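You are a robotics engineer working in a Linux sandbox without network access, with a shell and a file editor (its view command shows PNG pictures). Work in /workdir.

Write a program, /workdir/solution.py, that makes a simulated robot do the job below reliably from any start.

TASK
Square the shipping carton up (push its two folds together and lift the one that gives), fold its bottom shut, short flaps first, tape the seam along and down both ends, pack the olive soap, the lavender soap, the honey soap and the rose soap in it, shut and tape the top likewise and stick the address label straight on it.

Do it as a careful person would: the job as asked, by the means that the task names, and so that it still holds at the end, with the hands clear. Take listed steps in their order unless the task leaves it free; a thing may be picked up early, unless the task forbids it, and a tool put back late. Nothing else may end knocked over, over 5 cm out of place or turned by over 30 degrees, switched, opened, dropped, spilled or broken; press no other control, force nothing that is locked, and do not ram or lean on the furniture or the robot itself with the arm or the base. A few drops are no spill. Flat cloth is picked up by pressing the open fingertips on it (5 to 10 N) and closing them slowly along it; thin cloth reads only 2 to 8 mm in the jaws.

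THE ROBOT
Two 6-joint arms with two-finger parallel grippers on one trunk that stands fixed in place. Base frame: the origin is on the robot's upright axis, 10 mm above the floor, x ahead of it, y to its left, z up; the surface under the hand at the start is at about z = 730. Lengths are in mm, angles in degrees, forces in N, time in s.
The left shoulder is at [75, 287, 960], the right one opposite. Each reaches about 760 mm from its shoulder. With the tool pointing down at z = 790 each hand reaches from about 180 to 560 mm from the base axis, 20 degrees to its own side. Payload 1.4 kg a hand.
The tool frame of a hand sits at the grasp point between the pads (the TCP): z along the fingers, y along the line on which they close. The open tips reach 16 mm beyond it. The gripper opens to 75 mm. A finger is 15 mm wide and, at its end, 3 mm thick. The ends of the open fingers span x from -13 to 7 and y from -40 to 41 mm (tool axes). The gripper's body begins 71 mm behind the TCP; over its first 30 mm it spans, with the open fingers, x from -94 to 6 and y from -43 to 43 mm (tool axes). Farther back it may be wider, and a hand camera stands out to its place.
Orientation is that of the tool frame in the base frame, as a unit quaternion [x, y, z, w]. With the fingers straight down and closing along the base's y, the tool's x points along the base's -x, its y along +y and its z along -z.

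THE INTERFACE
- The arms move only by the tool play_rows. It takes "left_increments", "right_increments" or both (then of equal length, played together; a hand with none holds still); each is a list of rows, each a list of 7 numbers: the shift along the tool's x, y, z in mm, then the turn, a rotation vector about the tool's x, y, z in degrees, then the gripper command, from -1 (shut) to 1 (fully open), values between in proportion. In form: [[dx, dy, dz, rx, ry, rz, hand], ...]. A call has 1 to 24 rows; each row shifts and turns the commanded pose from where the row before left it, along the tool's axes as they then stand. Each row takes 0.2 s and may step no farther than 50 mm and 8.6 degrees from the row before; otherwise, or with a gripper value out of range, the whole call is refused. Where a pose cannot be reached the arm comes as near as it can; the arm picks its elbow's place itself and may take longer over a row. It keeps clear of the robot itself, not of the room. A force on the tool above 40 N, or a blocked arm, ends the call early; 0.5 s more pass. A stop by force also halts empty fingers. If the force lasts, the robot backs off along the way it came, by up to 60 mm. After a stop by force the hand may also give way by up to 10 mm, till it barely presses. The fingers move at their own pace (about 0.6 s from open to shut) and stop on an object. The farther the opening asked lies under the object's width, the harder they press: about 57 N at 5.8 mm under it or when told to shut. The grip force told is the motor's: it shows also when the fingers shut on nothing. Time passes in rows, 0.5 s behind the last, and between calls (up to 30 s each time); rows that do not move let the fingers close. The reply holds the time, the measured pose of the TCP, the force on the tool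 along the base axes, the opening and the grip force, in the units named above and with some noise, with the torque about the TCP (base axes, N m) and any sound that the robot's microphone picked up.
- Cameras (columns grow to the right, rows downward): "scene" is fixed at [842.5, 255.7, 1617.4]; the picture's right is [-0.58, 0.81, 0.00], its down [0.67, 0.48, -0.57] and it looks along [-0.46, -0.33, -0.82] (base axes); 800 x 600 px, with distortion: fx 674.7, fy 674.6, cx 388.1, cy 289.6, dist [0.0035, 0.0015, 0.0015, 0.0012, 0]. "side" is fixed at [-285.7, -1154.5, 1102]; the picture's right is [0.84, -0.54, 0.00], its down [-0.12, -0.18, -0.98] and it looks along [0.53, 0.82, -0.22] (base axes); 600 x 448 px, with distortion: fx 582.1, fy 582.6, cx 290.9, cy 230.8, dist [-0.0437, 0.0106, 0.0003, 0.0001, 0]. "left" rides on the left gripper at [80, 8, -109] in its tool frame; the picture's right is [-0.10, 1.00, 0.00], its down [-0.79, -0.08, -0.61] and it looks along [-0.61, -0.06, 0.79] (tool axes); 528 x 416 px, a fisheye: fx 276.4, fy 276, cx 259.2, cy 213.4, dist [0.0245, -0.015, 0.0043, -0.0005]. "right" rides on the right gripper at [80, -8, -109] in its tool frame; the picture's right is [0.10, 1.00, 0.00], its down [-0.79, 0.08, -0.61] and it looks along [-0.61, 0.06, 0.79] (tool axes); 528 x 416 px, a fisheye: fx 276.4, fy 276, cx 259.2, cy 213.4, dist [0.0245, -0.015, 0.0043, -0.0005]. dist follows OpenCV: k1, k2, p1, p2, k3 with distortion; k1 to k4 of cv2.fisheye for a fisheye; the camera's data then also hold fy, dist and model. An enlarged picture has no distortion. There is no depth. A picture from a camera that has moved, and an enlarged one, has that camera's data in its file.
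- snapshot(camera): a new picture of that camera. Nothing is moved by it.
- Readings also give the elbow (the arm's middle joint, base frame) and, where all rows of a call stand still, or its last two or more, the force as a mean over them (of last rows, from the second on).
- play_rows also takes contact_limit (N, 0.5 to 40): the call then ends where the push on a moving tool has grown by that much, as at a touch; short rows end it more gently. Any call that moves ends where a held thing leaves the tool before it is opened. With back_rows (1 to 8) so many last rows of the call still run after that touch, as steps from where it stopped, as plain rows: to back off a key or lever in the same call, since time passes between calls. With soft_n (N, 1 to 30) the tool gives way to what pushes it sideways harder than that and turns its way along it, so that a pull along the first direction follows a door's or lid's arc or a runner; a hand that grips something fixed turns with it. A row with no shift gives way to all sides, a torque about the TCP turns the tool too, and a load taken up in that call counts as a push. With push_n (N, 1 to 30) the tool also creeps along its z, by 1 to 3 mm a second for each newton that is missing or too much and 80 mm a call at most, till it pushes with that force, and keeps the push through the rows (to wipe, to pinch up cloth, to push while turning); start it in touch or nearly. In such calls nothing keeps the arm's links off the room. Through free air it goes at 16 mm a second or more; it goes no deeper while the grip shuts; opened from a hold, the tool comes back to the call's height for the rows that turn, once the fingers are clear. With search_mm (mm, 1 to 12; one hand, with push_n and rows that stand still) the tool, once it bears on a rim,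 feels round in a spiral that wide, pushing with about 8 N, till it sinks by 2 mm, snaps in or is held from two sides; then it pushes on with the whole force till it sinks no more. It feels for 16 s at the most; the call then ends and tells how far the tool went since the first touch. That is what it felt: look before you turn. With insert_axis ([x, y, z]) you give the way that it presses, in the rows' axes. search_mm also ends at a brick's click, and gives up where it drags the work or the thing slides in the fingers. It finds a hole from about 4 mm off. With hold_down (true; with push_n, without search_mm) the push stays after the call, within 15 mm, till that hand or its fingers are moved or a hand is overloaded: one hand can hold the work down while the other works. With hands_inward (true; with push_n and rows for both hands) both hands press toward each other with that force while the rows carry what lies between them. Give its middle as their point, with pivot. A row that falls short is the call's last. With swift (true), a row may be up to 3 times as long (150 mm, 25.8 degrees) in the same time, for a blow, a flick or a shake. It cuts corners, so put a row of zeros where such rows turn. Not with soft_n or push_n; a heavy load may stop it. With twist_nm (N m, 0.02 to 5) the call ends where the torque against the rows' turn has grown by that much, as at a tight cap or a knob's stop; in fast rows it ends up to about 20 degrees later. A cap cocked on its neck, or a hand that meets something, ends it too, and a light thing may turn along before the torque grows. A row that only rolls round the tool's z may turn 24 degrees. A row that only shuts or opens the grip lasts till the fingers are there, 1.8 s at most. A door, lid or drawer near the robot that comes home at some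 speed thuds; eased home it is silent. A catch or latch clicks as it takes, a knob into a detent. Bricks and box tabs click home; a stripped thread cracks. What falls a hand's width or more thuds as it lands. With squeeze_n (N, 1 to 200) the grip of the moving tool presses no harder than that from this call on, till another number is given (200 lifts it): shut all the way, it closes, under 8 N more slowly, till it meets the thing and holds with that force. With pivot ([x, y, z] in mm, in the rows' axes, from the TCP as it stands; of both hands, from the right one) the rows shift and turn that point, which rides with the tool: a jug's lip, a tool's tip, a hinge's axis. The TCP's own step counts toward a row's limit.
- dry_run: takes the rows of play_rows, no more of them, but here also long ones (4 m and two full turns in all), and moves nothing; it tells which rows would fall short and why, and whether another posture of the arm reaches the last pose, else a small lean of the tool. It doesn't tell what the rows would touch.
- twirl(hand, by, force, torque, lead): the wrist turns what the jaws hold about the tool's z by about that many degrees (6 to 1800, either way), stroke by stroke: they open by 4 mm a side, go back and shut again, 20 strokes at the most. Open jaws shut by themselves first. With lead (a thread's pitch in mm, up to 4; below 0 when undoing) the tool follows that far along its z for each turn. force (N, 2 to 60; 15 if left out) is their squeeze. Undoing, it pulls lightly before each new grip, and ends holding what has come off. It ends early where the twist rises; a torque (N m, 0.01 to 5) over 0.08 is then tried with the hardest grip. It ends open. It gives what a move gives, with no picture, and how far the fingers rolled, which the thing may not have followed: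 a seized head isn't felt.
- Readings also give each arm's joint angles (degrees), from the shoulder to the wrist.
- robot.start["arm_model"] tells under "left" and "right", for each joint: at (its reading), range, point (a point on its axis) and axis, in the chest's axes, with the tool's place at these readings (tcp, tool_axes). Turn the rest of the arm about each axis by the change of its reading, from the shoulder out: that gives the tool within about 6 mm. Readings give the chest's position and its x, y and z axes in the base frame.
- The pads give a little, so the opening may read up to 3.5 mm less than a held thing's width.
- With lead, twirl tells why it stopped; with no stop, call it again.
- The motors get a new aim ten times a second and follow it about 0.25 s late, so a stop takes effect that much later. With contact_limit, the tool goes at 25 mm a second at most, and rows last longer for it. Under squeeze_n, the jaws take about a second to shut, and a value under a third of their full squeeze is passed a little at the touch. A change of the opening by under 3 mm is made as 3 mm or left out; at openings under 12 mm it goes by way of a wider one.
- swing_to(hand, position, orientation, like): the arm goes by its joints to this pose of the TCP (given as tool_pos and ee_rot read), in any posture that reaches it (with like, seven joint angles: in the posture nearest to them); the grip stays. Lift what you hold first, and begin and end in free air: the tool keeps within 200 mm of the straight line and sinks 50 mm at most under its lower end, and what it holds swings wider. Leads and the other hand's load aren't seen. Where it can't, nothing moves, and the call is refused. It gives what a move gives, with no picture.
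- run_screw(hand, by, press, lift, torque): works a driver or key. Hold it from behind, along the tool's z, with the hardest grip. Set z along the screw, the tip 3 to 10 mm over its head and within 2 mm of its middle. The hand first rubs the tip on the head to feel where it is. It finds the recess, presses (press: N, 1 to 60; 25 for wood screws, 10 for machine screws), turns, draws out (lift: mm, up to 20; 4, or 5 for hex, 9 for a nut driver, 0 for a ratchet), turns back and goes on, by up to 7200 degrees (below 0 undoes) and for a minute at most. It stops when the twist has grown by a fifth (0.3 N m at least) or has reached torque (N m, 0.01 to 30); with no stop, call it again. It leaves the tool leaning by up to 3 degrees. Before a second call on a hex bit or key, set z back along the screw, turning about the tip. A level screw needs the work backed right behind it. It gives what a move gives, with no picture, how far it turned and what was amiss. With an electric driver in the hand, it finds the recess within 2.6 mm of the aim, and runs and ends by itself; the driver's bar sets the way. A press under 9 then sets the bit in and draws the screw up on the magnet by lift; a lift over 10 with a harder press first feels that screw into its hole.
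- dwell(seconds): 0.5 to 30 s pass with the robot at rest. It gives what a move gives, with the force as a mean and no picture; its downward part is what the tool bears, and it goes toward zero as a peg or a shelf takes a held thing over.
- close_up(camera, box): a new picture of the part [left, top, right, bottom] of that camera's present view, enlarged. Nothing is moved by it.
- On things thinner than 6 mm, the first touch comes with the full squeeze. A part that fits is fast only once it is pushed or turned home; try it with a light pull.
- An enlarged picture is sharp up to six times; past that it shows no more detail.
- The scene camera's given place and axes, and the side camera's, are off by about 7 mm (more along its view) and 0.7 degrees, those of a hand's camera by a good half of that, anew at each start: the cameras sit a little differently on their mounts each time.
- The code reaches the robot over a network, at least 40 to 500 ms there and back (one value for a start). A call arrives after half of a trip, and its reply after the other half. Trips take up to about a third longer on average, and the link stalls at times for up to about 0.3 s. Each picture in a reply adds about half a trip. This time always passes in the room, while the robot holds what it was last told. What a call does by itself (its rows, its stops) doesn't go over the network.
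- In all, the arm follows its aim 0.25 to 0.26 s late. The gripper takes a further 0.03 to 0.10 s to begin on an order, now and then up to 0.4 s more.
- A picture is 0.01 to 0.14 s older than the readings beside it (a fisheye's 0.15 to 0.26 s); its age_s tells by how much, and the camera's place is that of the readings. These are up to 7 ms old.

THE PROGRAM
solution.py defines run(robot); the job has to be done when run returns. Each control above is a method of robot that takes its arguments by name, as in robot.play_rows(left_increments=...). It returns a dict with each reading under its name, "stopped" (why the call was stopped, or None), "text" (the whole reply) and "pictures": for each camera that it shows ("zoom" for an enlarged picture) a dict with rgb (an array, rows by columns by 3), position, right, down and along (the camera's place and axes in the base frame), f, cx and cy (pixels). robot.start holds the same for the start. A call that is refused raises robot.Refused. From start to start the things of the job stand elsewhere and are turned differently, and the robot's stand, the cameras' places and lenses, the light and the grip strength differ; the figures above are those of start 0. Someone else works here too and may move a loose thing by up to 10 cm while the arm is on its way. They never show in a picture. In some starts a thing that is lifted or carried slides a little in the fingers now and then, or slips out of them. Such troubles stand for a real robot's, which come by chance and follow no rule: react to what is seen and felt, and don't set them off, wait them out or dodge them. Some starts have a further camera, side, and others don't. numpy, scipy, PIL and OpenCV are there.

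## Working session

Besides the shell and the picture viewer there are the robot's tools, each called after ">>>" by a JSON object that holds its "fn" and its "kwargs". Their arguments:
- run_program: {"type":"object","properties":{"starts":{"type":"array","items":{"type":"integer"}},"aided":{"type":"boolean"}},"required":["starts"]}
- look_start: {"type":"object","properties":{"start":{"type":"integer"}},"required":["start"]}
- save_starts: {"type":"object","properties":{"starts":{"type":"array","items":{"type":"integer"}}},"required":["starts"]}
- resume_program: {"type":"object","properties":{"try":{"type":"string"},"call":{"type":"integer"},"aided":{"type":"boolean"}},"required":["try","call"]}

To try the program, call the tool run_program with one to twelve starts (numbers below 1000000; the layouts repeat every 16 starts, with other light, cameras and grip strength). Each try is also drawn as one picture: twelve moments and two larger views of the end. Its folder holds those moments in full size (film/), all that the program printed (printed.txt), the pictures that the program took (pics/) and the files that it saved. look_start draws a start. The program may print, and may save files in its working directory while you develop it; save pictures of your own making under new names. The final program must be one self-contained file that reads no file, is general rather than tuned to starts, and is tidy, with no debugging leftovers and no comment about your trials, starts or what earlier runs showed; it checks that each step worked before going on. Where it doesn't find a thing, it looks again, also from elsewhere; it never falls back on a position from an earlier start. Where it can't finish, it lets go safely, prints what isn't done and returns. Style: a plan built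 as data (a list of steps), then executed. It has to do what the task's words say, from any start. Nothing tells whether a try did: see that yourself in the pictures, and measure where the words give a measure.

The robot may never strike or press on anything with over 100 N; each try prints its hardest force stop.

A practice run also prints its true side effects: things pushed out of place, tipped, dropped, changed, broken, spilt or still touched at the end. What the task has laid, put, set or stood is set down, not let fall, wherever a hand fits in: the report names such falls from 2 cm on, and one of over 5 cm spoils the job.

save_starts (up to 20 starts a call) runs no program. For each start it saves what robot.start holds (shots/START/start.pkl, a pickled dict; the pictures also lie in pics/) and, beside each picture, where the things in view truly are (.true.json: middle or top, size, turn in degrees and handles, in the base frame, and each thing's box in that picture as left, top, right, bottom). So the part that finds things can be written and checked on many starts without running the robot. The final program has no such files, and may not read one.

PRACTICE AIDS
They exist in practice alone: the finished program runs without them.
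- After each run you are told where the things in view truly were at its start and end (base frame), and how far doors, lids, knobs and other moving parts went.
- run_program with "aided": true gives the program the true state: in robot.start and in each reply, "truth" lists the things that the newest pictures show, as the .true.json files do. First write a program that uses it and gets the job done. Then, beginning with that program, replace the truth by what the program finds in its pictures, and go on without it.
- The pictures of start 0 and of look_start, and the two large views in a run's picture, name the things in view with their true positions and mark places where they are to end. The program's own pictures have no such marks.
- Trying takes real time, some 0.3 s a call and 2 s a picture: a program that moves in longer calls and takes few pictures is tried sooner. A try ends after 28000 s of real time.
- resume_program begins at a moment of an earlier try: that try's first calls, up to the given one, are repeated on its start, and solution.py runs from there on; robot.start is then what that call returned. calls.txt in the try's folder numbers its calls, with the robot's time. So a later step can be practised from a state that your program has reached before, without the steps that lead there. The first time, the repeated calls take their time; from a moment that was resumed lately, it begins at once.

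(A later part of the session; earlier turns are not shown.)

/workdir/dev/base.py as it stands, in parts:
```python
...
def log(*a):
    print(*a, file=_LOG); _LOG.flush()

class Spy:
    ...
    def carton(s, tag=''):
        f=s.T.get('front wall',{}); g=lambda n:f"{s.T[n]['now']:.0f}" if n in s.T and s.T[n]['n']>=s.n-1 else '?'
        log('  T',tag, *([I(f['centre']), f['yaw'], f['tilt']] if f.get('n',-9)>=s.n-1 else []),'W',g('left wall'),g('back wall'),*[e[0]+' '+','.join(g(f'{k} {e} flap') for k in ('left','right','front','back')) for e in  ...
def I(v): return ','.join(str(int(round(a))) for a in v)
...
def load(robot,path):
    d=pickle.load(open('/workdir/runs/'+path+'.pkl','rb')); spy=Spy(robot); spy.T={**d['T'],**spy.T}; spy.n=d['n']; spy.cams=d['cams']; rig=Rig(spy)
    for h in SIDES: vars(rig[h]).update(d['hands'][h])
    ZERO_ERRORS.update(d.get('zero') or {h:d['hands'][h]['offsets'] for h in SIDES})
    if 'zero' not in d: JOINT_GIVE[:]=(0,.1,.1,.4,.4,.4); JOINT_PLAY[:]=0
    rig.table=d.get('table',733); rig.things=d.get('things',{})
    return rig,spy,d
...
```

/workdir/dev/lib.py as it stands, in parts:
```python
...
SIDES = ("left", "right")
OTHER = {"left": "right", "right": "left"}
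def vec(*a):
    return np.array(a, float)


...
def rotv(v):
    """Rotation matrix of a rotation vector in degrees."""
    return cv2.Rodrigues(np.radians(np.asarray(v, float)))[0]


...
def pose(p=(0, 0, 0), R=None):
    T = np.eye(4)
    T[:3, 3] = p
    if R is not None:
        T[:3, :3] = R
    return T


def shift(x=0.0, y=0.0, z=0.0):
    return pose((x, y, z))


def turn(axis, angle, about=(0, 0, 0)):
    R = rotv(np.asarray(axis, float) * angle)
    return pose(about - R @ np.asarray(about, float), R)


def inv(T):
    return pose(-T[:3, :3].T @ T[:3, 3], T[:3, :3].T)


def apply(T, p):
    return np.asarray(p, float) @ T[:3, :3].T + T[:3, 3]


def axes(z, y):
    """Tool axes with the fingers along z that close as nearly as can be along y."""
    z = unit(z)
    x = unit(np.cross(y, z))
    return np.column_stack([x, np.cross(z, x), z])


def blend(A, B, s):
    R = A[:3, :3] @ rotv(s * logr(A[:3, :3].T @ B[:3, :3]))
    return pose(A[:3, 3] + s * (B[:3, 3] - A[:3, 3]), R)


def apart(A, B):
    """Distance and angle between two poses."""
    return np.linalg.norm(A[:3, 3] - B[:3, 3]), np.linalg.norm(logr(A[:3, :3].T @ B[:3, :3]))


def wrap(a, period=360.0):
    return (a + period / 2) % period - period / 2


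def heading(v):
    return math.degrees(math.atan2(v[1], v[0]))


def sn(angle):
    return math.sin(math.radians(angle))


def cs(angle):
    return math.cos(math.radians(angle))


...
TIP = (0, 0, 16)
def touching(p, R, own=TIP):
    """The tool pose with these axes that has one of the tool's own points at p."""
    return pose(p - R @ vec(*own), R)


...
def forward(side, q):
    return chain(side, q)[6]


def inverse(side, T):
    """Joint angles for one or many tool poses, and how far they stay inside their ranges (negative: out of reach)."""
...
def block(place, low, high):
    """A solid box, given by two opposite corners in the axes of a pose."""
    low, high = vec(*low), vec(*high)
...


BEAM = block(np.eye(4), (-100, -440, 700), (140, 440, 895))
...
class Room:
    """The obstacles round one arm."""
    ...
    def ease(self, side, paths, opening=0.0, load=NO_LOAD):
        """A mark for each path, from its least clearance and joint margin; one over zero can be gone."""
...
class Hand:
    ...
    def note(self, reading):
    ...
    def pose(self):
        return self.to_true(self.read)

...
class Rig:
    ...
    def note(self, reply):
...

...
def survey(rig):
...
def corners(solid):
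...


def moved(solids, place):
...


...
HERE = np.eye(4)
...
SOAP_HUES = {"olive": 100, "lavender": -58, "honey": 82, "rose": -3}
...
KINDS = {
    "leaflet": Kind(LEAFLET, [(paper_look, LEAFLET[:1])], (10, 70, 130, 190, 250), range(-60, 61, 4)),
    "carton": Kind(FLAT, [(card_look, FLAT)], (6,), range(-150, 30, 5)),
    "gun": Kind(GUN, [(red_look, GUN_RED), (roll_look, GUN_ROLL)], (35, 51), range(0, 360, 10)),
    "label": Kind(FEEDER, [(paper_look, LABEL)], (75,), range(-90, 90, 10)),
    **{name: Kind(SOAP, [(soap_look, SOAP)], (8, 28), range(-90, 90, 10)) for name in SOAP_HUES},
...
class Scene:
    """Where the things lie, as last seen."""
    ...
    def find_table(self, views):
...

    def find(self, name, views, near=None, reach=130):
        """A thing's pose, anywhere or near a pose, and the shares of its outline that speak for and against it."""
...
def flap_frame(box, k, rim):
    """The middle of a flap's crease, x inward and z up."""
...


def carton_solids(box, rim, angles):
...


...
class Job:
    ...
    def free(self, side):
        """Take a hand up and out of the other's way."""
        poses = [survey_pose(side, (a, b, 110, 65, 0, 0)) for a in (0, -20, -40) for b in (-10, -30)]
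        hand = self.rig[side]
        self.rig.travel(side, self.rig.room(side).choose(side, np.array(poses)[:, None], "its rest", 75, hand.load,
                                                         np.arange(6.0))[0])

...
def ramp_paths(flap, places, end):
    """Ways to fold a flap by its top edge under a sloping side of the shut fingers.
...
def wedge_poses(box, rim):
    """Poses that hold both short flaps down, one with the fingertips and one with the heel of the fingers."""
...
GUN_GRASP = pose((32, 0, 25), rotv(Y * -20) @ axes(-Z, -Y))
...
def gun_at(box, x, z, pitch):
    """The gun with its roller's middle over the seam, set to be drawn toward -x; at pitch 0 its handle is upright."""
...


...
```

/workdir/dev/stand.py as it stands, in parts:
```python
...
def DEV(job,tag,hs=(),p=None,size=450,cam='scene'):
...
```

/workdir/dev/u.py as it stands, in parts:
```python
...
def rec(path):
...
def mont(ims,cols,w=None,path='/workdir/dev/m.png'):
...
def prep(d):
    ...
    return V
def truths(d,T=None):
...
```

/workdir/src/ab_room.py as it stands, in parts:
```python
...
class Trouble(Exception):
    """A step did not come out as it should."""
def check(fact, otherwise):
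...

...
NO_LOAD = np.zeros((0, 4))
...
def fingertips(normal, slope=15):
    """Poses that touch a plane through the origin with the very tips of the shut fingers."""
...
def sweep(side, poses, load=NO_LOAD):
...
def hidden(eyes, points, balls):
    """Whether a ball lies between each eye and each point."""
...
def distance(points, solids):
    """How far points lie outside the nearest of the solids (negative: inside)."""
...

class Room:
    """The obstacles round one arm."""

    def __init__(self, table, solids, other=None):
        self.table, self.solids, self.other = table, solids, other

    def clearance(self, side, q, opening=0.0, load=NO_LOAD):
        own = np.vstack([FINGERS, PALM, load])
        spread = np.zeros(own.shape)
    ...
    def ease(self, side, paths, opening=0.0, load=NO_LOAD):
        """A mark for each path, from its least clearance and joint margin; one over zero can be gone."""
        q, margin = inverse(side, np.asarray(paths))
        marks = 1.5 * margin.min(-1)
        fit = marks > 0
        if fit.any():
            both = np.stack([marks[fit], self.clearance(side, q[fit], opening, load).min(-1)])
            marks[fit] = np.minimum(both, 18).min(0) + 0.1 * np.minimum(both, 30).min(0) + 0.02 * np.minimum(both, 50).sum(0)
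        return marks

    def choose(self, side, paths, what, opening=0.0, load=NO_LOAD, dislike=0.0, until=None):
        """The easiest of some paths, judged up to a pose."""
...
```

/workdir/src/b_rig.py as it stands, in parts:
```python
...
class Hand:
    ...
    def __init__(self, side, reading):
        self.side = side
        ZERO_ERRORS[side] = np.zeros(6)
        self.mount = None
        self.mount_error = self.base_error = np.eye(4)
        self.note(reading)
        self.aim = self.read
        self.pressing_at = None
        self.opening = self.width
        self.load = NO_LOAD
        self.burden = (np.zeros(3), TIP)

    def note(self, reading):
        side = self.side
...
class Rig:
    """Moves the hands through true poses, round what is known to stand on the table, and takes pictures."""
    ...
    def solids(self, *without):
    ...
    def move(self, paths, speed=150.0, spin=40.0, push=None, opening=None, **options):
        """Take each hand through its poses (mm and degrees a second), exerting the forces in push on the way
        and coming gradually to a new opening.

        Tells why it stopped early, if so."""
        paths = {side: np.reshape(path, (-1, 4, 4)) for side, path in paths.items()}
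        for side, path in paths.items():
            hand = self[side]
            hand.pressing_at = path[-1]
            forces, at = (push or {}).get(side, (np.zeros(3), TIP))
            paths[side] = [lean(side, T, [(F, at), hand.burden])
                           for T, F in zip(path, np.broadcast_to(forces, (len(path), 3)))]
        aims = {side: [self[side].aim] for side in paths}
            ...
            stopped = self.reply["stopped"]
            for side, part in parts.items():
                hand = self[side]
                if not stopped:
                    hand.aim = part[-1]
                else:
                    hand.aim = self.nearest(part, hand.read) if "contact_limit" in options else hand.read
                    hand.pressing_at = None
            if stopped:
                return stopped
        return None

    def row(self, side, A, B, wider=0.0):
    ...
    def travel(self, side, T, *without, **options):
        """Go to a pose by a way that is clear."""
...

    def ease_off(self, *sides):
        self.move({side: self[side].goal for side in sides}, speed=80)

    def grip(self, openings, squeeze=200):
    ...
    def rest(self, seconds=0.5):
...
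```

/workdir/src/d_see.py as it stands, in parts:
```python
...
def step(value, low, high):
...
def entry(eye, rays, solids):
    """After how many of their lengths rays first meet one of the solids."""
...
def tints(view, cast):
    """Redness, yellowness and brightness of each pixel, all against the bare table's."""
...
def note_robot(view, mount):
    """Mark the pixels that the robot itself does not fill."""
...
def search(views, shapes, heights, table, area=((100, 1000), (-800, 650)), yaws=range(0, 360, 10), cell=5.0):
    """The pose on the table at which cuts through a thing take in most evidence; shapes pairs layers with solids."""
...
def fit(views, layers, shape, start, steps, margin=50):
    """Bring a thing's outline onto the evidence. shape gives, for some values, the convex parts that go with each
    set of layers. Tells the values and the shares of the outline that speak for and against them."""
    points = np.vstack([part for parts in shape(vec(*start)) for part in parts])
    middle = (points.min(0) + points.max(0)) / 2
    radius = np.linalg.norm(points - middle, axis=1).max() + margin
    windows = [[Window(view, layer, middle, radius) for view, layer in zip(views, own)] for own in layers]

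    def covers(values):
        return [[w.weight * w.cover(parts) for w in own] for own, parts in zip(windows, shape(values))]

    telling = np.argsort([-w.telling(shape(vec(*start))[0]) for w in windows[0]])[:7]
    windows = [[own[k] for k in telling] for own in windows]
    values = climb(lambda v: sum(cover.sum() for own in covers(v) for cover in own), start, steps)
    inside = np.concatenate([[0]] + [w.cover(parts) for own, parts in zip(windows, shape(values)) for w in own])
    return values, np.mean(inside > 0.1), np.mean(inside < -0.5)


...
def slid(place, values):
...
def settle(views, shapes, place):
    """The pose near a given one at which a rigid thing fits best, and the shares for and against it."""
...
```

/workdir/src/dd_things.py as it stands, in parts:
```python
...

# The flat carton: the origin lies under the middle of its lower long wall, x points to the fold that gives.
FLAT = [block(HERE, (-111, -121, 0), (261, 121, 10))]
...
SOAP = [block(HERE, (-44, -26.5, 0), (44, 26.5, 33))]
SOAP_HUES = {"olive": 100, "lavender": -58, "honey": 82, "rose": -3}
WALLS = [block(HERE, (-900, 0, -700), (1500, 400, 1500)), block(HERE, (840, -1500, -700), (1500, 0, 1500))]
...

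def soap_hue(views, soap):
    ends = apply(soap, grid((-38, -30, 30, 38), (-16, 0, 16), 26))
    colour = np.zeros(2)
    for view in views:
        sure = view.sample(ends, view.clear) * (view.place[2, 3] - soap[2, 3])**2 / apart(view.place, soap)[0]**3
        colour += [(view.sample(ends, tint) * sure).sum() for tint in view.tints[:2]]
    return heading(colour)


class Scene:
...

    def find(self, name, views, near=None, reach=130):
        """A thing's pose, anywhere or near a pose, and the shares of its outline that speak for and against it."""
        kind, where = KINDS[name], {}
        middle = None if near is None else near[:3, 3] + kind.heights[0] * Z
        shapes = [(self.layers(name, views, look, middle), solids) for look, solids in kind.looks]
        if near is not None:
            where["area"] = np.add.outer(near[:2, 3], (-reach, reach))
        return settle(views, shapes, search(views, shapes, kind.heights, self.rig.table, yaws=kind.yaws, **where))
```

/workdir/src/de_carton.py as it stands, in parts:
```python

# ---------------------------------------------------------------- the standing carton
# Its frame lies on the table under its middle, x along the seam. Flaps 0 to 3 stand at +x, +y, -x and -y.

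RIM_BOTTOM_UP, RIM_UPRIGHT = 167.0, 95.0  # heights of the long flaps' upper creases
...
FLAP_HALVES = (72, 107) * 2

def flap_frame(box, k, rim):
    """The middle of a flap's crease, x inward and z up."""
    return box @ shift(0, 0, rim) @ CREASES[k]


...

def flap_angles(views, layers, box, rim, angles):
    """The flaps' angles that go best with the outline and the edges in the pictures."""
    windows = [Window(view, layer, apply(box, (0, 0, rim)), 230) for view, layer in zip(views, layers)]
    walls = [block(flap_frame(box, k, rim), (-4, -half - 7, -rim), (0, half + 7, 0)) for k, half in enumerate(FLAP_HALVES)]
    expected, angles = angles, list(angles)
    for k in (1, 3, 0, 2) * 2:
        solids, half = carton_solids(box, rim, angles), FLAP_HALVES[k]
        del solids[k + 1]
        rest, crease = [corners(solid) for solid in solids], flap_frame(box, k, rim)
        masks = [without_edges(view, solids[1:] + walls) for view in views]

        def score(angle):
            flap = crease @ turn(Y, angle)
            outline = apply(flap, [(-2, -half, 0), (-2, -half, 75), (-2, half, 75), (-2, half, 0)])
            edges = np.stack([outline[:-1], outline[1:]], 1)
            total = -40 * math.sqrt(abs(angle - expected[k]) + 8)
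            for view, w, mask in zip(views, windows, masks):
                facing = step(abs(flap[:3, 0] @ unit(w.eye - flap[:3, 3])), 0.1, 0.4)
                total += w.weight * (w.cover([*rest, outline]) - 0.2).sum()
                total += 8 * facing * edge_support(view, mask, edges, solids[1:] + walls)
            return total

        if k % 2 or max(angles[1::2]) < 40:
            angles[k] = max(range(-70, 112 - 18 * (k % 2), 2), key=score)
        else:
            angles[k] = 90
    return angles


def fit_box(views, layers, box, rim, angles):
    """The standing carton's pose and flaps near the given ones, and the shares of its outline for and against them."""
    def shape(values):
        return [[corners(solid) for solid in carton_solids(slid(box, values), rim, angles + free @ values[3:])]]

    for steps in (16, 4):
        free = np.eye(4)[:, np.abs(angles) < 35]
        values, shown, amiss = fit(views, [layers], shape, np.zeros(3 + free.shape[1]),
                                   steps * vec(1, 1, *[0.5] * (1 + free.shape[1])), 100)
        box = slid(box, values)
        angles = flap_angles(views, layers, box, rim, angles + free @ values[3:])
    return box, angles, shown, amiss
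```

```bash
cd /workdir && cat > dev/t5.py <<'E'
import sys; sys.path.insert(0,'/workdir/dev')
from u import *
from multiprocessing import Pool
zt=738
RP={k:ramp_paths(flap_frame(HERE,k,0),pl,e) for k,pl,e in ((0,(0,),118),(2,(-15,0),118),(3,(70,85),90),(1,(20,40),90))}
r=12.5; w=126.5
ST=[(w+25,-55,-15),(w,-12,-15),(104,r,5),(10,r,15),(-40,r,35),(-90,r,52),(-w,0,55),(-w,-55,55),(-w-40,-55,15)]
def one(c):
    x,y,yaw=c; B=pose((x,y,zt),rotv(Z*yaw)); m={}
    for rim in (167,95):
        top=B@shift(0,0,rim); S=carton_solids(B,rim,(0,0,0,0)); body=block(B,(-114,-79,0),(114,79,rim-25)); u=str.upper if rim>100 else str.lower
        m[u('g')]=Room(zt,[BEAM]).ease('right',[[gun_at(top@shift(0,0,4),*s)@GUN_GRASP for s in ST]],22)[0]
        if m[u('g')]<1: return u('g')
    for rim in (167,95):
        top=B@shift(0,0,rim); S=carton_solids(B,rim,(0,0,0,0)); body=block(B,(-114,-79,0),(114,79,rim-25)); u=str.upper if rim>100 else str.lower
        for k,h,sol,n in ((0,'right',S[2:],'a'),(2,'right',[S[2],S[4]],'c'),(3,'left',[S[2],body],'n'),(1,'right',[body],'f')):
            m[u(n)]=Room(zt,[BEAM]+sol).ease(h,(top@RP[k])[:,[0,4,6]+[10]*(k!=3)]).max()
        P=wedge_poses(B,rim); m[u('w')]=Room(zt,[BEAM]+carton_solids(B,rim,(90,-8,90,45))[2::2]).ease('right',np.stack([shift(0,0,90)@P,P],1)).max()
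    k=min(m,key=m.get); return k if m[k]<1 else str(min(9,int(m[k]/2)))
xs=range(540,299,-30); ys=range(40,-321,-40); yaws=(-30,-40,-50,-60,-70)
with Pool(2) as p: R=dict(zip(product(xs,ys,yaws),p.map(one,list(product(xs,ys,yaws)))))
print({k:len(v) for k,v in RP.items()},list(ys),yaws)
for x in xs: print(x,'   '.join(' '.join(R[x,y,a] for y in ys) for a in yaws))
E
time OMP_NUM_THREADS=1 OPENBLAS_NUM_THREADS=1 python3 dev/t5.py
```

```text
{0: 238, 2: 476, 3: 476, 1: 476} [40, 0, -40, -80, -120, -160, -200, -240, -280, -320] (-30, -40, -50, -60, -70)
540 G G G G G G G G G G   G G G G G G G G G G   W A W W G G G G G G   G C w W W W W G G G   G G G W 1 2 2 2 1 W
510 G G G G G G G G G G   G G G G G G G G G G   W W W W W 0 G G G G   G W W 2 2 2 2 2 G G   G G G 3 3 3 3 3 3 2
480 G G G G G G G G G G   W W W W G G G G G G   W W 2 2 3 3 2 G G G   G 2 3 3 3 3 3 3 2 G   G G G 3 4 4 4 3 3 3
450 G G G G G G G G G G   W W 2 3 2 2 G G G G   W 2 3 3 3 3 3 3 G G   G 3 3 4 4 3 3 3 3 2   G G 2 4 4 4 4 4 3 3
420 g g g g g G G G G G   g g g g g g g G G G   3 3 3 3 3 3 3 3 3 G   G 4 4 4 4 4 4 3 3 3   G G 3 4 4 4 4 4 4 3
390 g g g g g g G G G G   g g g g g g g g G G   g g g g g g g g g G   G g g g g g g g g g   G G 2 4 4 4 4 4 4 3
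360 g g g g g g g G G G   g g g g g g g g G G   g g g g g g g g g g   G g g g g g g g g g   G G G g g g g g g g
330 g g g g g g g G G G   g g g g g g g g G G   g g g g g g g g g g   G g g g g g g g g g   G G G g g g g g g g
300 g g g g g g g G G G   g g g g g g g g G G   g g g g g g g g g G   G G g g g g g g g g   G G G g g g g g g g
real	0m9.266s
user	0m16.638s
sys	0m0.317s
```

```bash
cd /workdir && cat > dev/scenes.py <<'E'
import sys; sys.path.insert(0,'/workdir/dev')
from u import *
from multiprocessing import Pool
cv2.setNumThreads(1); os.makedirs('/workdir/dev/scenes',exist_ok=True)
def one(f):
    k=int(f.split('/')[3].split('start')[1])%16; p=f'/workdir/dev/scenes/{k}.pkl'
    if os.path.exists(p): return
    d=rec(f); V=prep(d); rig=types.SimpleNamespace(table=d['table'],things={}); S=Scene(rig); S.find_table(V); TT=truths(d)
    for n in KINDS: S.note(n,S.find(n,V)[0])
    P=dict(S.places); P.update({m:min((P[n] for n in SOAP_HUES),key=lambda T:apart(TT[m],T)[0]) for m in SOAP_HUES})
    pickle.dump(dict(places=P,table=d['table'],hands=d['hands'],zero=d.get('zero') or {h:d['hands'][h]['offsets'] for h in SIDES}),open(p,'wb'))
with Pool(2) as p: p.map(one,sorted(glob.glob('/workdir/runs/*/rec*survey.pkl'))[::-1],1)
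ims=[]
for k in range(16):
    p=f'/workdir/dev/scenes/{k}.pkl'
    if not os.path.exists(p): continue
    P=pickle.load(open(p,'rb'))['places']; im=np.full((250,390,3),255,np.uint8); px=lambda c:(((900,550)-c[:,:2])/3.4)[:,::-1].astype(np.int32)
    for x in range(100,900,100): cv2.polylines(im,[px(np.array([[x,-900],[x,900]]))],0,(225,225,225) if x!=400 else (170,170,170))
    for y in range(-700,600,100): cv2.polylines(im,[px(np.array([[0,y],[900,y]]))],0,(225,225,225) if y else (170,170,170))
    for n,T in {**P,'b':HERE,'w':pose((435,-150,0),rotv(Z*-55))}.items():
        sol={'walls':[block(HERE,(0,0,0),(840,-1390,1))],'b':[BEAM],'w':carton_solids(HERE,1,[0]*4)[:1]}.get(n) or KINDS[n].solids
        for s in moved(sol,T): cv2.polylines(im,[cv2.convexHull(px(corners(s)))],True,{'carton':(0,120,220),'gun':(0,0,255),'w':(255,0,0),'label':(160,0,160)}.get(n,(0,160,0) if n in SOAP_HUES else (0,0,0)))
    cv2.putText(im,str(k),(3,16),0,.6,(0,0,0)); im[:,-1]=im[-1]=0; ims.append(im)
mont(ims,4)
E
OMP_NUM_THREADS=1 OPENBLAS_NUM_THREADS=1 python3 dev/scenes.py
```

```text
(no output)
```

View /workdir/dev/m.png

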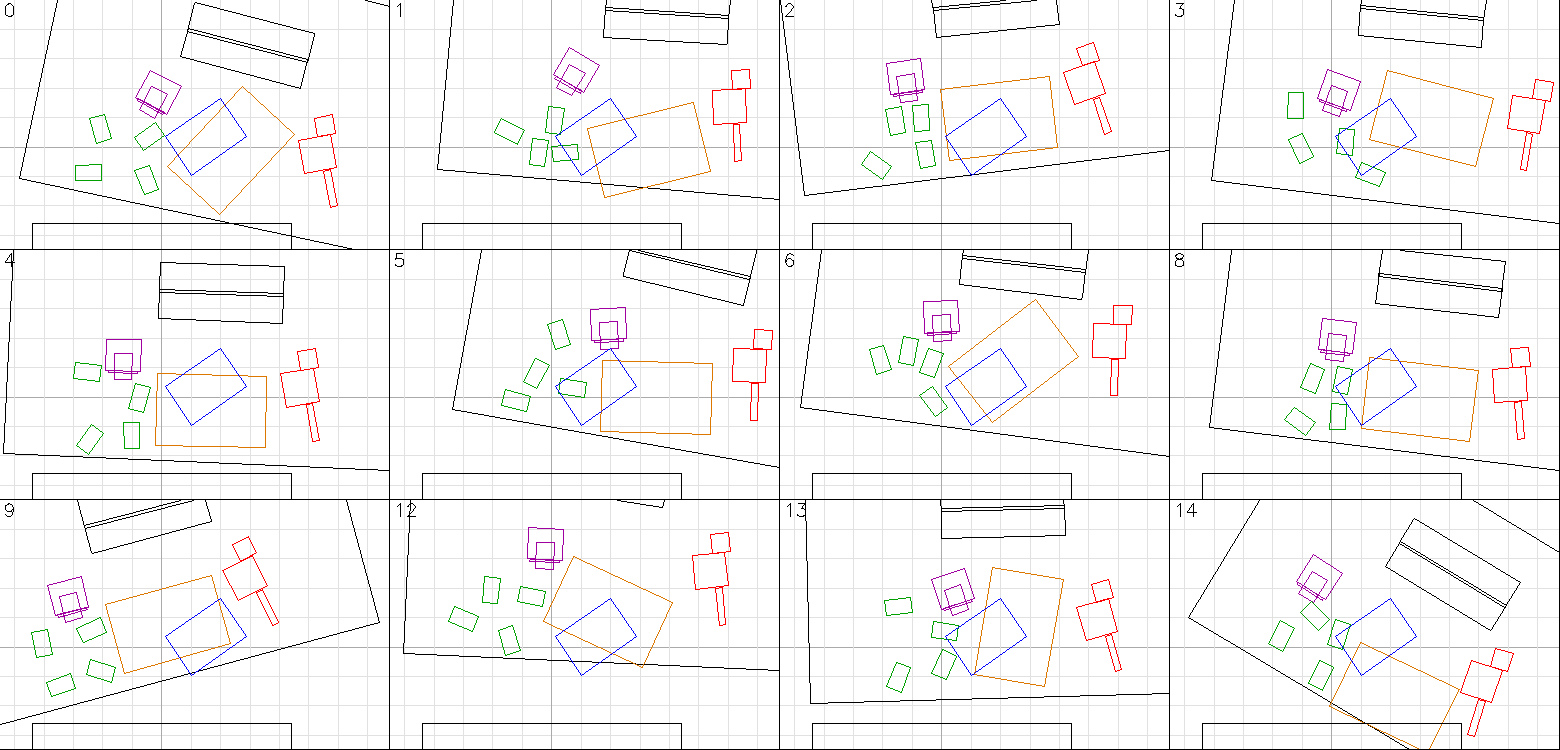

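```bash
cd /workdir && python3 - <<'E'
p='src/de_carton.py'; s=open(p).read()
s=s.replace("# ---------------------------------------------------------------- the standing carton\n# Its frame lies","# ---------------------------------------------------------------- the opened carton\n# Lying, it keeps the flat carton's frame. Standing, its frame lies")
s=s.replace("def flap_frame(",'''def tube_solids(lying, shear):
    """The carton lying on a long wall, with its short walls at an angle to the table."""
    top = lying @ shift(150 * cs(shear), 0, 4 + 150 * sn(shear))
    return [block(place, (-111, -121, 0), (111, 121, 4)) for place in (lying, top)] + [
        block(lying @ shift(110 * s, 0, 4) @ turn(Y, -shear), (0, -117, 0), (150, 117, -4 * s)) for s in (-1, 1)]


def fit_tube(views, layers, lying, shear):
    def shape(values):
        return [[corners(solid) for solid in tube_solids(slid(lying, values), max(2, values[3]))]]

    values, shown, amiss = fit(views, [layers], shape, (0, 0, 0, shear), (16, 16, 8, 12), 110)
    return slid(lying, values), max(2, values[3]), shown, amiss


def flap_frame(''')
s=s.replace("def flap_angles(views, layers, box, rim, angles):\n    \"\"\"The flaps' angles that",'''def wall_solids(box, rim):
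    return [block(flap_frame(box, k, rim), (-4, -half - 7, 4 - rim), (0, half + 7, 0)) for k, half in enumerate(FLAP_HALVES)]


def flap_angles(views, layers, box, rim, angles, worked):\n    """For the flaps that were worked on, the angles that''')
s=s.replace("    walls = [block(flap_frame(box, k, rim), (-4, -half - 7, -rim), (0, half + 7, 0)) for k, half in enumerate(FLAP_HALVES)]\n","    walls = wall_solids(box, rim)\n").replace("for k in (1, 3, 0, 2) * 2:","for k in worked * 2:")
s=s.replace("""        if k % 2 or max(angles[1::2]) < 40:
            angles[k] = max(range(-70, 112 - 18 * (k % 2), 2), key=score)
        else:
            angles[k] = 90
""","        angles[k] = max(range(-50, 94, 2), key=score)\n").replace("def fit_box(views, layers, box, rim, angles):","def fit_box(views, layers, box, rim, angles, worked):").replace("angles + free @ values[3:])\n    return box","angles + free @ values[3:], worked)\n    return box")
open(p,'w').write(s)
p='src/b_rig.py'; s=open(p).read()
s=s.replace("""            if stopped:
                return stopped
        return None""","""            if stopped:
                check("contact_limit" in options, stopped)
                return True
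        return False""").replace("Tells why it stopped early, if so.","Tells whether it ended at a touch that was asked for; any other stop is a trouble.")
s=s.replace("    def ease_off(",'''    def feel_table(self, side, T):
        """Lower a hand that is over a pose in which it should just touch; tells how much higher it does."""
        hand = self[side]
        for _ in range(4):
            touched = self.move({side: shift(0, 0, -14) @ T}, speed=20, contact_limit=4)
            if not touched or hand.pose[2, 3] < T[2, 3] + 6:
                break
        return hand.pose[2, 3] - T[2, 3]

    def ease_off(''')
open(p,'w').write(s)
p='src/ab_room.py'; s=open(p).read()
s=s.replace("""        q, margin = inverse(side, np.asarray(paths))
        marks = 1.5""","""        q, margin = inverse(side, np.asarray(paths))
        marks = 1.5""")
s=s.replace("class Room:",'''def lattice(low, high, gap=45):
    return np.array(list(product(*(np.linspace(a, b, 2 + int((b - a) / gap)) for a, b in zip(low, high)))))


def carried(poses, points):
    """Points given in the axes of a pose, at each of many poses."""
    poses = np.asarray(poses)
    return np.asarray(points, float) @ np.swapaxes(poses[..., :3, :3], -1, -2) + poses[..., None, :3, 3]


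class Room:''')
open(p,'w').write(s)
p='src/dd_things.py'; s=open(p).read()
a=s.index("    def find(self")
s=s[:a]+'''    def place_of(self, name, views, near):
        kind, where = KINDS[name], {}
        middle = None if near is None else near[:3, 3] + kind.heights[0] * Z
        shapes = [(self.layers(name, views, look, middle), solids) for look, solids in kind.looks]
        if near is not None:
            where["area"] = np.add.outer(near[:2, 3], (-130, 130))
        place, shown, amiss = settle(views, shapes, search(views, shapes, kind.heights, self.rig.table, yaws=kind.yaws, **where))
        log_fit(self, name, views, near, place, shown, amiss)
        return place if shown > 0.35 and amiss < 0.2 * shown else None

    def find(self, name, views, near=None):
        """Note where a thing is, anywhere or near a pose; tells whether it was found."""
        for _ in SOAP_HUES:
            place = self.place_of(name, views, near)
            if place is None:
                break
            found = soap_name(views, place) if name in SOAP_HUES else name
            self.note(found, place)
            if found == name:
                return True
        return False
'''
s=s.replace("def soap_hue(views, soap):","def soap_name(views, soap):").replace("    return heading(colour)\n","    return min(SOAP_HUES, key=lambda name: abs(wrap(SOAP_HUES[name] - heading(colour))))\n").replace('{"olive": 100, "lavender": -58, "honey": 82, "rose": -3}','{"olive": 103, "lavender": -64, "honey": 83, "rose": -8}')
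open(p,'w').write(s)
p='src/d_see.py'; s=open(p).read()
s=s.replace("np.mean(inside > 0.1), np.mean","np.mean(np.maximum(inside, 0)), np.mean"); open(p,'w').write(s)
E
cat > src/e_job.py <<'E'


# ---------------------------------------------------------------- what is known of the work

SIGHTS = np.array([turn(Z, way) @ turn(X, -90 - steep) @ turn(Z, roll) @ shift(0, 0, -1) @ turn(X, -14)
                   for way in range(0, 360, 15) for steep in (30, 42, 54, 66, 78) for roll in range(-90, 91, 30)])
RESTS = np.array([(out, back, 110, 65, 0, 0) for out in (0, -20, 15, -40) for back in (-20, -35)])  # the right arm's


class Job:
    def __init__(self, robot):
        self.rig = Rig(robot)
        self.scene = Scene(self.rig)
        self.lying, self.shear = None, 2
        self.box, self.rim, self.flaps = None, None, [0, 0, 0, 0]
        self.sites, self.gun_home, self.packed = {}, None, []

    def look(self, side):
        view, hand = self.rig.look(side), self.rig[side]
        note_robot(view, hand.mount @ hand.mount_error)
        view.tints = tints(view, self.scene.casts[side])
        return view

    def sight(self, side, points, steep, far, earlier, toward):
        """The best pose from which a hand's camera sees some points, and how much it is disliked."""
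        rig, hand, room = self.rig, self.rig[side], self.rig.room(side)
        cameras = np.concatenate([SIGHTS] * 3)
        reach = np.repeat(vec(1, 0.85, 1.2) * far, len(SIGHTS))
        dislike = np.abs(np.degrees(np.arcsin(cameras[:, 2, 3])) - steep) / 4 + np.abs(reach - far) / 40
        dislike -= 25 * cameras[:, :3, 3] @ toward
        cameras[:, :3, 3] = points.mean(0) + cameras[:, :3, 3] * reach[:, None]
        poses = cameras @ inv(hand.mount)
        q, margin = inverse(side, poses)
        q, poses, eyes, dislike = (a[margin > 4] for a in (q, poses, cameras[:, :3, 3], dislike))
        if not len(q):
            return np.inf, side, None
        screens = [solid for own in rig.things.values() if distance(points, own).min() > 12 for solid in own]
        unseen = hidden(eyes, points, room.other) | (entry(eyes[:, None], points - eyes[:, None], screens) < 1)
        clearance = room.clearance(side, q, 75, hand.load)
        dislike += np.abs(q - hand.joints).max(1) / 30 + 20 * unseen.mean(1) + np.maximum(0, 45 - clearance) / 3
        dislike += 1000 * (clearance < 12) + sum(15 * step(np.linalg.norm(eyes - view.place[:3, 3], axis=1), 250, 50)
                                                 for view in earlier)
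        return dislike.min(), side, poses[dislike.argmin()]

    def watch(self, sides, points, steep=60, far=380, earlier=(), toward=(0, 0, 0)):
        """A picture of some points by one of the given hands, from elsewhere than some earlier ones."""
        rig = self.rig
        sights = [self.sight(side, np.array(points), steep, far, earlier, vec(*toward)) for side in sides]
        dislike, side, T = min(sights, key=lambda sight: sight[0])
        check(dislike < 500, "no camera gets a good view")
        rig.travel(side, T)
        if rig[side].opening < 70 and not rig[side].holds:
            rig.grip({side: 75})
        rig.rest()
        return self.look(side)

    def free(self, side):
        """Take a hand up and out of the other's way."""
        hand = self.rig[side]
        poses = forward(side, RESTS * (1 if side == "right" else vec(-1, 1, 1, 1, 1, 1)))
        self.rig.travel(side, self.rig.room(side).choose(side, poses[:, None], "its rest", 75, hand.load,
                                                         np.arange(len(poses)))[0])

    def see(self, name, sides=SIDES):
        """Find a rigid thing again: where it last was, then from elsewhere, then all over the table."""
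        scene, views = self.scene, []
        points = np.vstack([corners(solid) for solid in moved(KINDS[name].solids, scene[name])])
        for far in (330, 400):
            views.append(self.watch(sides, points, 68, far, views))
            if scene.find(name, views, scene[name]):
                return
        views += [self.watch(SIDES, [(450, y, self.rig.table)], 66, 420) for y in (250, 0, -250, -500)]
        check(scene.find(name, views), f"the {name} is not to be seen")

    def note_tube(self, lying, shear):
        self.lying, self.shear = lying, shear
        self.rig.things["carton"] = tube_solids(lying, shear)

    def note_box(self, box=None, flaps=None):
        self.box = self.box if box is None else box
        self.flaps = self.flaps if flaps is None else list(flaps)
        self.rig.things["carton"] = carton_solids(self.box, self.rim, self.flaps)

    def see_carton(self, sides=SIDES, worked=(), doubt=lambda: False):
        """Find the carton again, lying or standing, and the angles of the flaps that were worked on."""
        views = []
        for _ in range(3):
            if self.box is None:
                points = np.vstack([corners(solid) for solid in tube_solids(self.lying, self.shear)])
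                views.append(self.watch(sides, points, 55, 420, views, -0.4 * self.lying[:3, 1]))
            else:
                self.note_box()
                points = apply(self.box, [(x, y, self.rim) for x in (-110, 0, 110) for y in (-75, 75)])
                views.append(self.watch(sides, points, earlier=views))
            layers = self.scene.layers("carton", views, card_look, points.mean(0))
            if self.box is None:
                *state, shown, amiss = fit_tube(views, layers, self.lying, self.shear)
                log_carton(self, views, state, shown, amiss, worked)
                self.note_tube(*state)
            else:
                *state, shown, amiss = fit_box(views, layers, self.box, self.rim, self.flaps, worked)
                log_carton(self, views, state, shown, amiss, worked)
                self.note_box(*state)
            if shown > 0.4 and amiss < 0.3 * shown and not (len(views) == 1 and doubt()):
                return views
        raise Trouble("the carton is not to be made out")
E
cat > src/eb_square.py <<'E'


# ---------------------------------------------------------------- squaring the carton up

FLAT_BODY = lattice((-111, -121, 0), (261, 121, 10))
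TUBE_BODY = lattice((-114, -121, 0), (114, 121, 158))
ON_TOP = fingertips(Z, 25)
LIFT = ((2, 2), (10, 2), (10, 10), (16, 12), (8, 20), (4, 35), (2, 50), (2, 70), (2, 90), (2, 97))  # push, wall's angle
STANDING = range(30, 91, 10)


def leaning(out, tilt, across, stops):
    """Ways along some points of a fingertip that closes across a fold, the hand leaning away from the carton."""
    return np.array([[touching(vec(*p), rotv(X * pitch) @ axes(-out * sn(tilt) - Z * cs(tilt), way * out), (0, way * across, 16))
                      for p in stops] for pitch in (0, -8, 8) for way in (1, -1)])


HOLD_WAYS = leaning(-X, 28, 3, [(-124, 0, 60), (-124, 0, 14), (-124, 0, 0), (-118, 0, 1)])
LIFT_WAYS = leaning(X, 20, 39, [(270, 0, 60), (270, 0, 14), (270, 0, 0), (267, 0, 9)]
                    + [(102 + 150 * cs(a), 0, 4 + 150 * sn(a)) for _, a in LIFT] + [(165, 0, 150), (230, 0, 150)])
BEND_WAYS = leaning(X, 30, -3, [(114 + 150 * cs(a), 0, 150 * sn(a) - 18) for a in (30, 45, 60, 75)]
                    + [(110 + 128 * cs(a) + 4 * sn(a), 0, 4 + 128 * sn(a) - 4 * cs(a)) for a in (90, 105, 120, 138)])
LEANING_DISLIKE = np.repeat([0, 3, 3], 2)


def tipped(angle):
    """The lying carton on its way up onto its far end, drawn back so that it comes to stand where it lay."""
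    return shift(0, -200 * step(angle, 20, 90), 0) @ turn(X, -angle, (0, 121, 0))


def stand_ways():
    """Ways to hook the upper bottom flap, pinch it and bring it up; with how much each is disliked."""
    stops = [(0, 65, 0, 45), (0, 65, 12, -12), (10, 65, 20, -12), (13, 65, 13, -12), (17, 65, 5, -12), (20, 65, 0, -12)]
    stops += [(a, 90 - a, 0, -12) for a in STANDING] + [(90, 0, 0, 45)]  # carton's angle, hand's tilt, the edge in its axes
    ways = list(product((0, -15, 15, -30, 30), (1, -1), (0, -25, 25)))
    return np.array([[touching(apply(tipped(a), (place, -121, 156)), axes(Y * sn(tilt) - Z * cs(tilt), way * Y) @ rotv(Y * pitch),
                               (-8, -way * across, deep)) for a, tilt, across, deep in stops]
                     for pitch, way, place in ways]), vec(*(abs(pitch) / 10 + abs(place) / 8 for pitch, _, place in ways))


STAND_WAYS, STAND_DISLIKE = stand_ways()


def drag_ways(side, start, end, solids, table):
    """The easiest way for a fingertip that presses on the flat carton while it goes from one pose to another."""
    spots = product((-60, -10) if side == "left" else (210, 160, 110), (0, -35, 35))
    presses = np.concatenate([shift(x, y, 8 + min(5, (x + 110) / 30)) @ ON_TOP[::3] for x, y in spots])
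    stops = np.array([shift(0, 0, 45) @ start] + [blend(start, end, s) for s in np.linspace(0, 1, 5)] + [shift(0, 0, 45) @ end])
    paths = stops @ presses[:, None]
    marks = Room(table, solids).ease(side, paths[:, 1::2])
    marks = np.where(marks < 3, -99, marks - 30 * (1 + presses[:, 2, 2]) + np.abs(presses[:, 0, 3] - 75) / 40)
    return paths[marks.argmax()] if marks.max() > -99 else None


def drag_flat(job):
    """Slide the flat carton, under the fingertips, to where it is to be squared up."""
    rig, site = job.rig, job.sites["square"]
    for _ in range(5):
        gap, angle = apart(job.lying, site)
        if job.shear > 20 or gap < 15 and angle < 5:
            return
        paths = {side: drag_ways(side, job.lying, site, rig.solids("carton"), rig.table) for side in SIDES}
        if any(path is None for path in paths.values()):
            end = pose(apply(site, (75, 0, 0)) - apply(job.lying, (75, 0, 0))) @ job.lying
            paths = {side: drag_ways(side, job.lying, blend(job.lying, end, 0.8), rig.solids("carton"), rig.table) for side in SIDES}
            paths = {side: path for side, path in paths.items() if path is not None}
        check(paths, "no hand can slide the flat carton")
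        job.approach({side: path[0] for side, path in paths.items()}, 0)
        rig.move({side: path[1] for side, path in paths.items()}, speed=50)
        for part in (1, slice(2, -1)):
            rig.move({side: path[part] for side, path in paths.items()}, speed=60, spin=20,
                     push={side: (-6 * Z, TIP) for side in paths})
        DEV(job, 'dragged', list(paths))
        rig.ease_off(*paths)
        rig.move({side: path[-1] for side, path in paths.items()})
        side, path = paths.popitem()
        job.note_tube(path[-2] @ inv(path[1]) @ job.lying, 2)
        job.see_carton()
    raise Trouble("the flat carton does not follow the fingers")


def open_tube(job):
    """Push the two folds together and lift the one that gives."""
    rig, lying = job.rig, job.lying
    if job.shear > 25:
        return
    room, along = Room(rig.table, rig.solids("carton")), lying[:3, 0]
    hold = room.choose("left", lying @ HOLD_WAYS, "the fold", dislike=LEANING_DISLIKE)
    lift = room.choose("right", lying @ LIFT_WAYS, "the fold", 75, dislike=LEANING_DISLIKE)
    job.approach({"left": hold[0], "right": lift[0]}, {"left": 0, "right": 75})
    rig.move({"left": hold[1], "right": lift[1]}, speed=80)
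    hold = shift(0, 0, rig.feel_table("left", hold[2])) @ hold
    rig.move({"left": hold[3]}, speed=20)
    lift = shift(0, 0, rig.feel_table("right", lift[2]) + (0, 1.5, -1.5)[job.attempt % 3]) @ lift
    log('  touch', I([apply(hold[2], (0, 0, 16))[2] - 1.4 - rig.table, apply(lift[2], (0, 0, 16))[2] - 13.3 - rig.table]))
    rig.move({"right": lift[3]}, speed=20)

    def press(T, force):
        rig.move({"left": hold[3], "right": T}, speed=50,
                 push={"left": (0.7 * force * along - 6 * Z, TIP), "right": (-force * along, TIP)})
        span = (rig["right"].pose - T - rig["left"].pose + hold[3])[:3, 3] @ along
        log('  press', force, round(span), I(rig["right"].pose[:3, 3] - T[:3, 3]), I(rig["right"].force))
        return span

    for T, (force, _) in zip(lift[4:], LIFT):
        press(T, force)
        if force in (16, 4): DEV(job, 'lift')
    rig.move({"left": hold[3], "right": lift[-2:]}, speed=60)
    rig.move({"left": hold[1::-1]})
    job.note_tube(lying, 48)
    job.see_carton(["left"])
    check(job.shear > 25, "the fold has not given")


def overbend(job):
    """Lean the walls well past upright, the carton pinned by a flap, so that they spring back square."""
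    rig, lying = job.rig, job.lying
    if job.shear > 80:
        return
    bend = Room(rig.table, rig.solids("carton")).choose("right", lying @ BEND_WAYS, "the wall")
    bend = bend[int(np.clip((job.shear - 30) // 15, 0, 3)):]
    pins = lying @ shift(0, -109, 4) @ fingertips(Z, 20)
    swept = [solid for shear in (job.shear, 90, 135) for solid in tube_solids(lying, shear)[1:]]
    pin = Room(rig.table, rig.solids("carton") + swept, sweep("right", bend)).choose(
        "left", np.stack([pose(lying[:3, :3] @ (0, -25, 35)) @ pins, shift(0, 0, 10) @ pins, pins], 1), "the lower flap",
        dislike=15 * pins[:, 2, 2])
    job.approach({"left": pin[0], "right": pose(25 * lying[:3, 0]) @ bend[0]}, 0)
    rig.move({"left": pin[1:]}, speed=50)
    rig.move({"left": pin[2]}, push={"left": (-12 * Z, TIP)})
    rig.move({"right": bend[:-4]}, speed=70)
    forces = [lying[:3, :3] @ vec(-sn(a), 0, cs(a)) * 3 for a in (90, 105, 120, 138)]
    rig.move({"right": bend[-4:]}, speed=70, push={"right": (forces, TIP)})
    rig.rest(2.0)
    DEV(job, 'bent', SIDES)
    rig.move({"right": [*bend[-2:-5:-1], shift(0, 0, 60) @ bend[-5]]}, speed=100)
    rig.move({"left": pin[::-1]}, speed=100)
    job.note_tube(lying, 85)
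    job.free("right")
    job.see_carton(["left"])
    check(job.shear > 76, "the carton does not stay square")


def stand_up(job):
    """Stand the squared carton on its top flaps."""
    rig = job.rig
    if job.box is not None:
        return
    side, path = job.either_hand(job.lying @ STAND_WAYS, "the bottom flap", 45, STAND_DISLIKE)
    job.approach({side: path[0]}, 45)
    rig.move({side: path[1:3]}, speed=60)
    for T, opening in zip(path[3:], (30, 15, 0)):
        rig[side].opening = opening
        rig.move({side: T}, speed=60, squeeze_n=200)
    DEV(job, 'pinched', [side])
    check(rig[side].width > 1, "the flap is not in the fingers")
    rig.move({side: path[6:-1]}, speed=100)
    rig.grip({side: 30})
    rig.move({side: path[-1]})
    job.box, job.rim = job.lying, RIM_BOTTOM_UP
    job.see_carton([side])
E
python3 - <<'E'
p='/workdir/src/e_job.py'; s=open(p).read()
s=s.replace("    def see(self",'''    def approach(self, poses, opening):
        """Bring hands to the poses at which they begin; any other hand gets out of the way."""
        rig = self.rig
        for side in SIDES:
            other = OTHER[side]
            if side not in poses or other in poses and rig.room(other, *rig.things).ease(other, [[poses[other]]])[0] < 15:
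                self.free(side)
        for side, T in poses.items():
            rig[side].opening = opening[side] if isinstance(opening, dict) else opening
            rig.travel(side, T)

    def either_hand(self, paths, what, opening, dislike):
        """The hand and the path that are easiest, of some paths at the carton."""
        marks = np.array([Room(self.rig.table, self.rig.solids("carton")).ease(side, paths, opening) for side in SIDES])
        check(marks.max() > 1, f"no hand has a clear way to {what}")
        side, k = np.unravel_index(np.where(marks < 1, -999, marks - dislike).argmax(), marks.shape)
        return SIDES[side], paths[k]

    def see(self''',1).replace("self.sites, self.gun_home, self.packed = {}, None, []","self.sites, self.gun_home, self.packed, self.attempt = {}, None, [], 0")
open(p,'w').write(s)
p='/workdir/src/b_rig.py'; s=open(p).read()
s=s.replace("""        self.load = NO_LOAD
        self.burden = (np.zeros(3), TIP)

""",'''        self.release()

    def take(self, name, held, weight, middle, balls):
        """Note a thing in the fingers: its pose in the tool's axes, and its weight, middle and bulk in its own."""
        self.holds, self.held = name, held
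        self.burden = (weight * Z, apply(held, middle))
        self.load = np.c_[apply(held, balls[:, :3]), balls[:, 3]]

    def release(self):
        self.take(None, np.eye(4), 0, TIP, NO_LOAD)

''')
open(p,'w').write(s)
E
```

```text
(no output)
```

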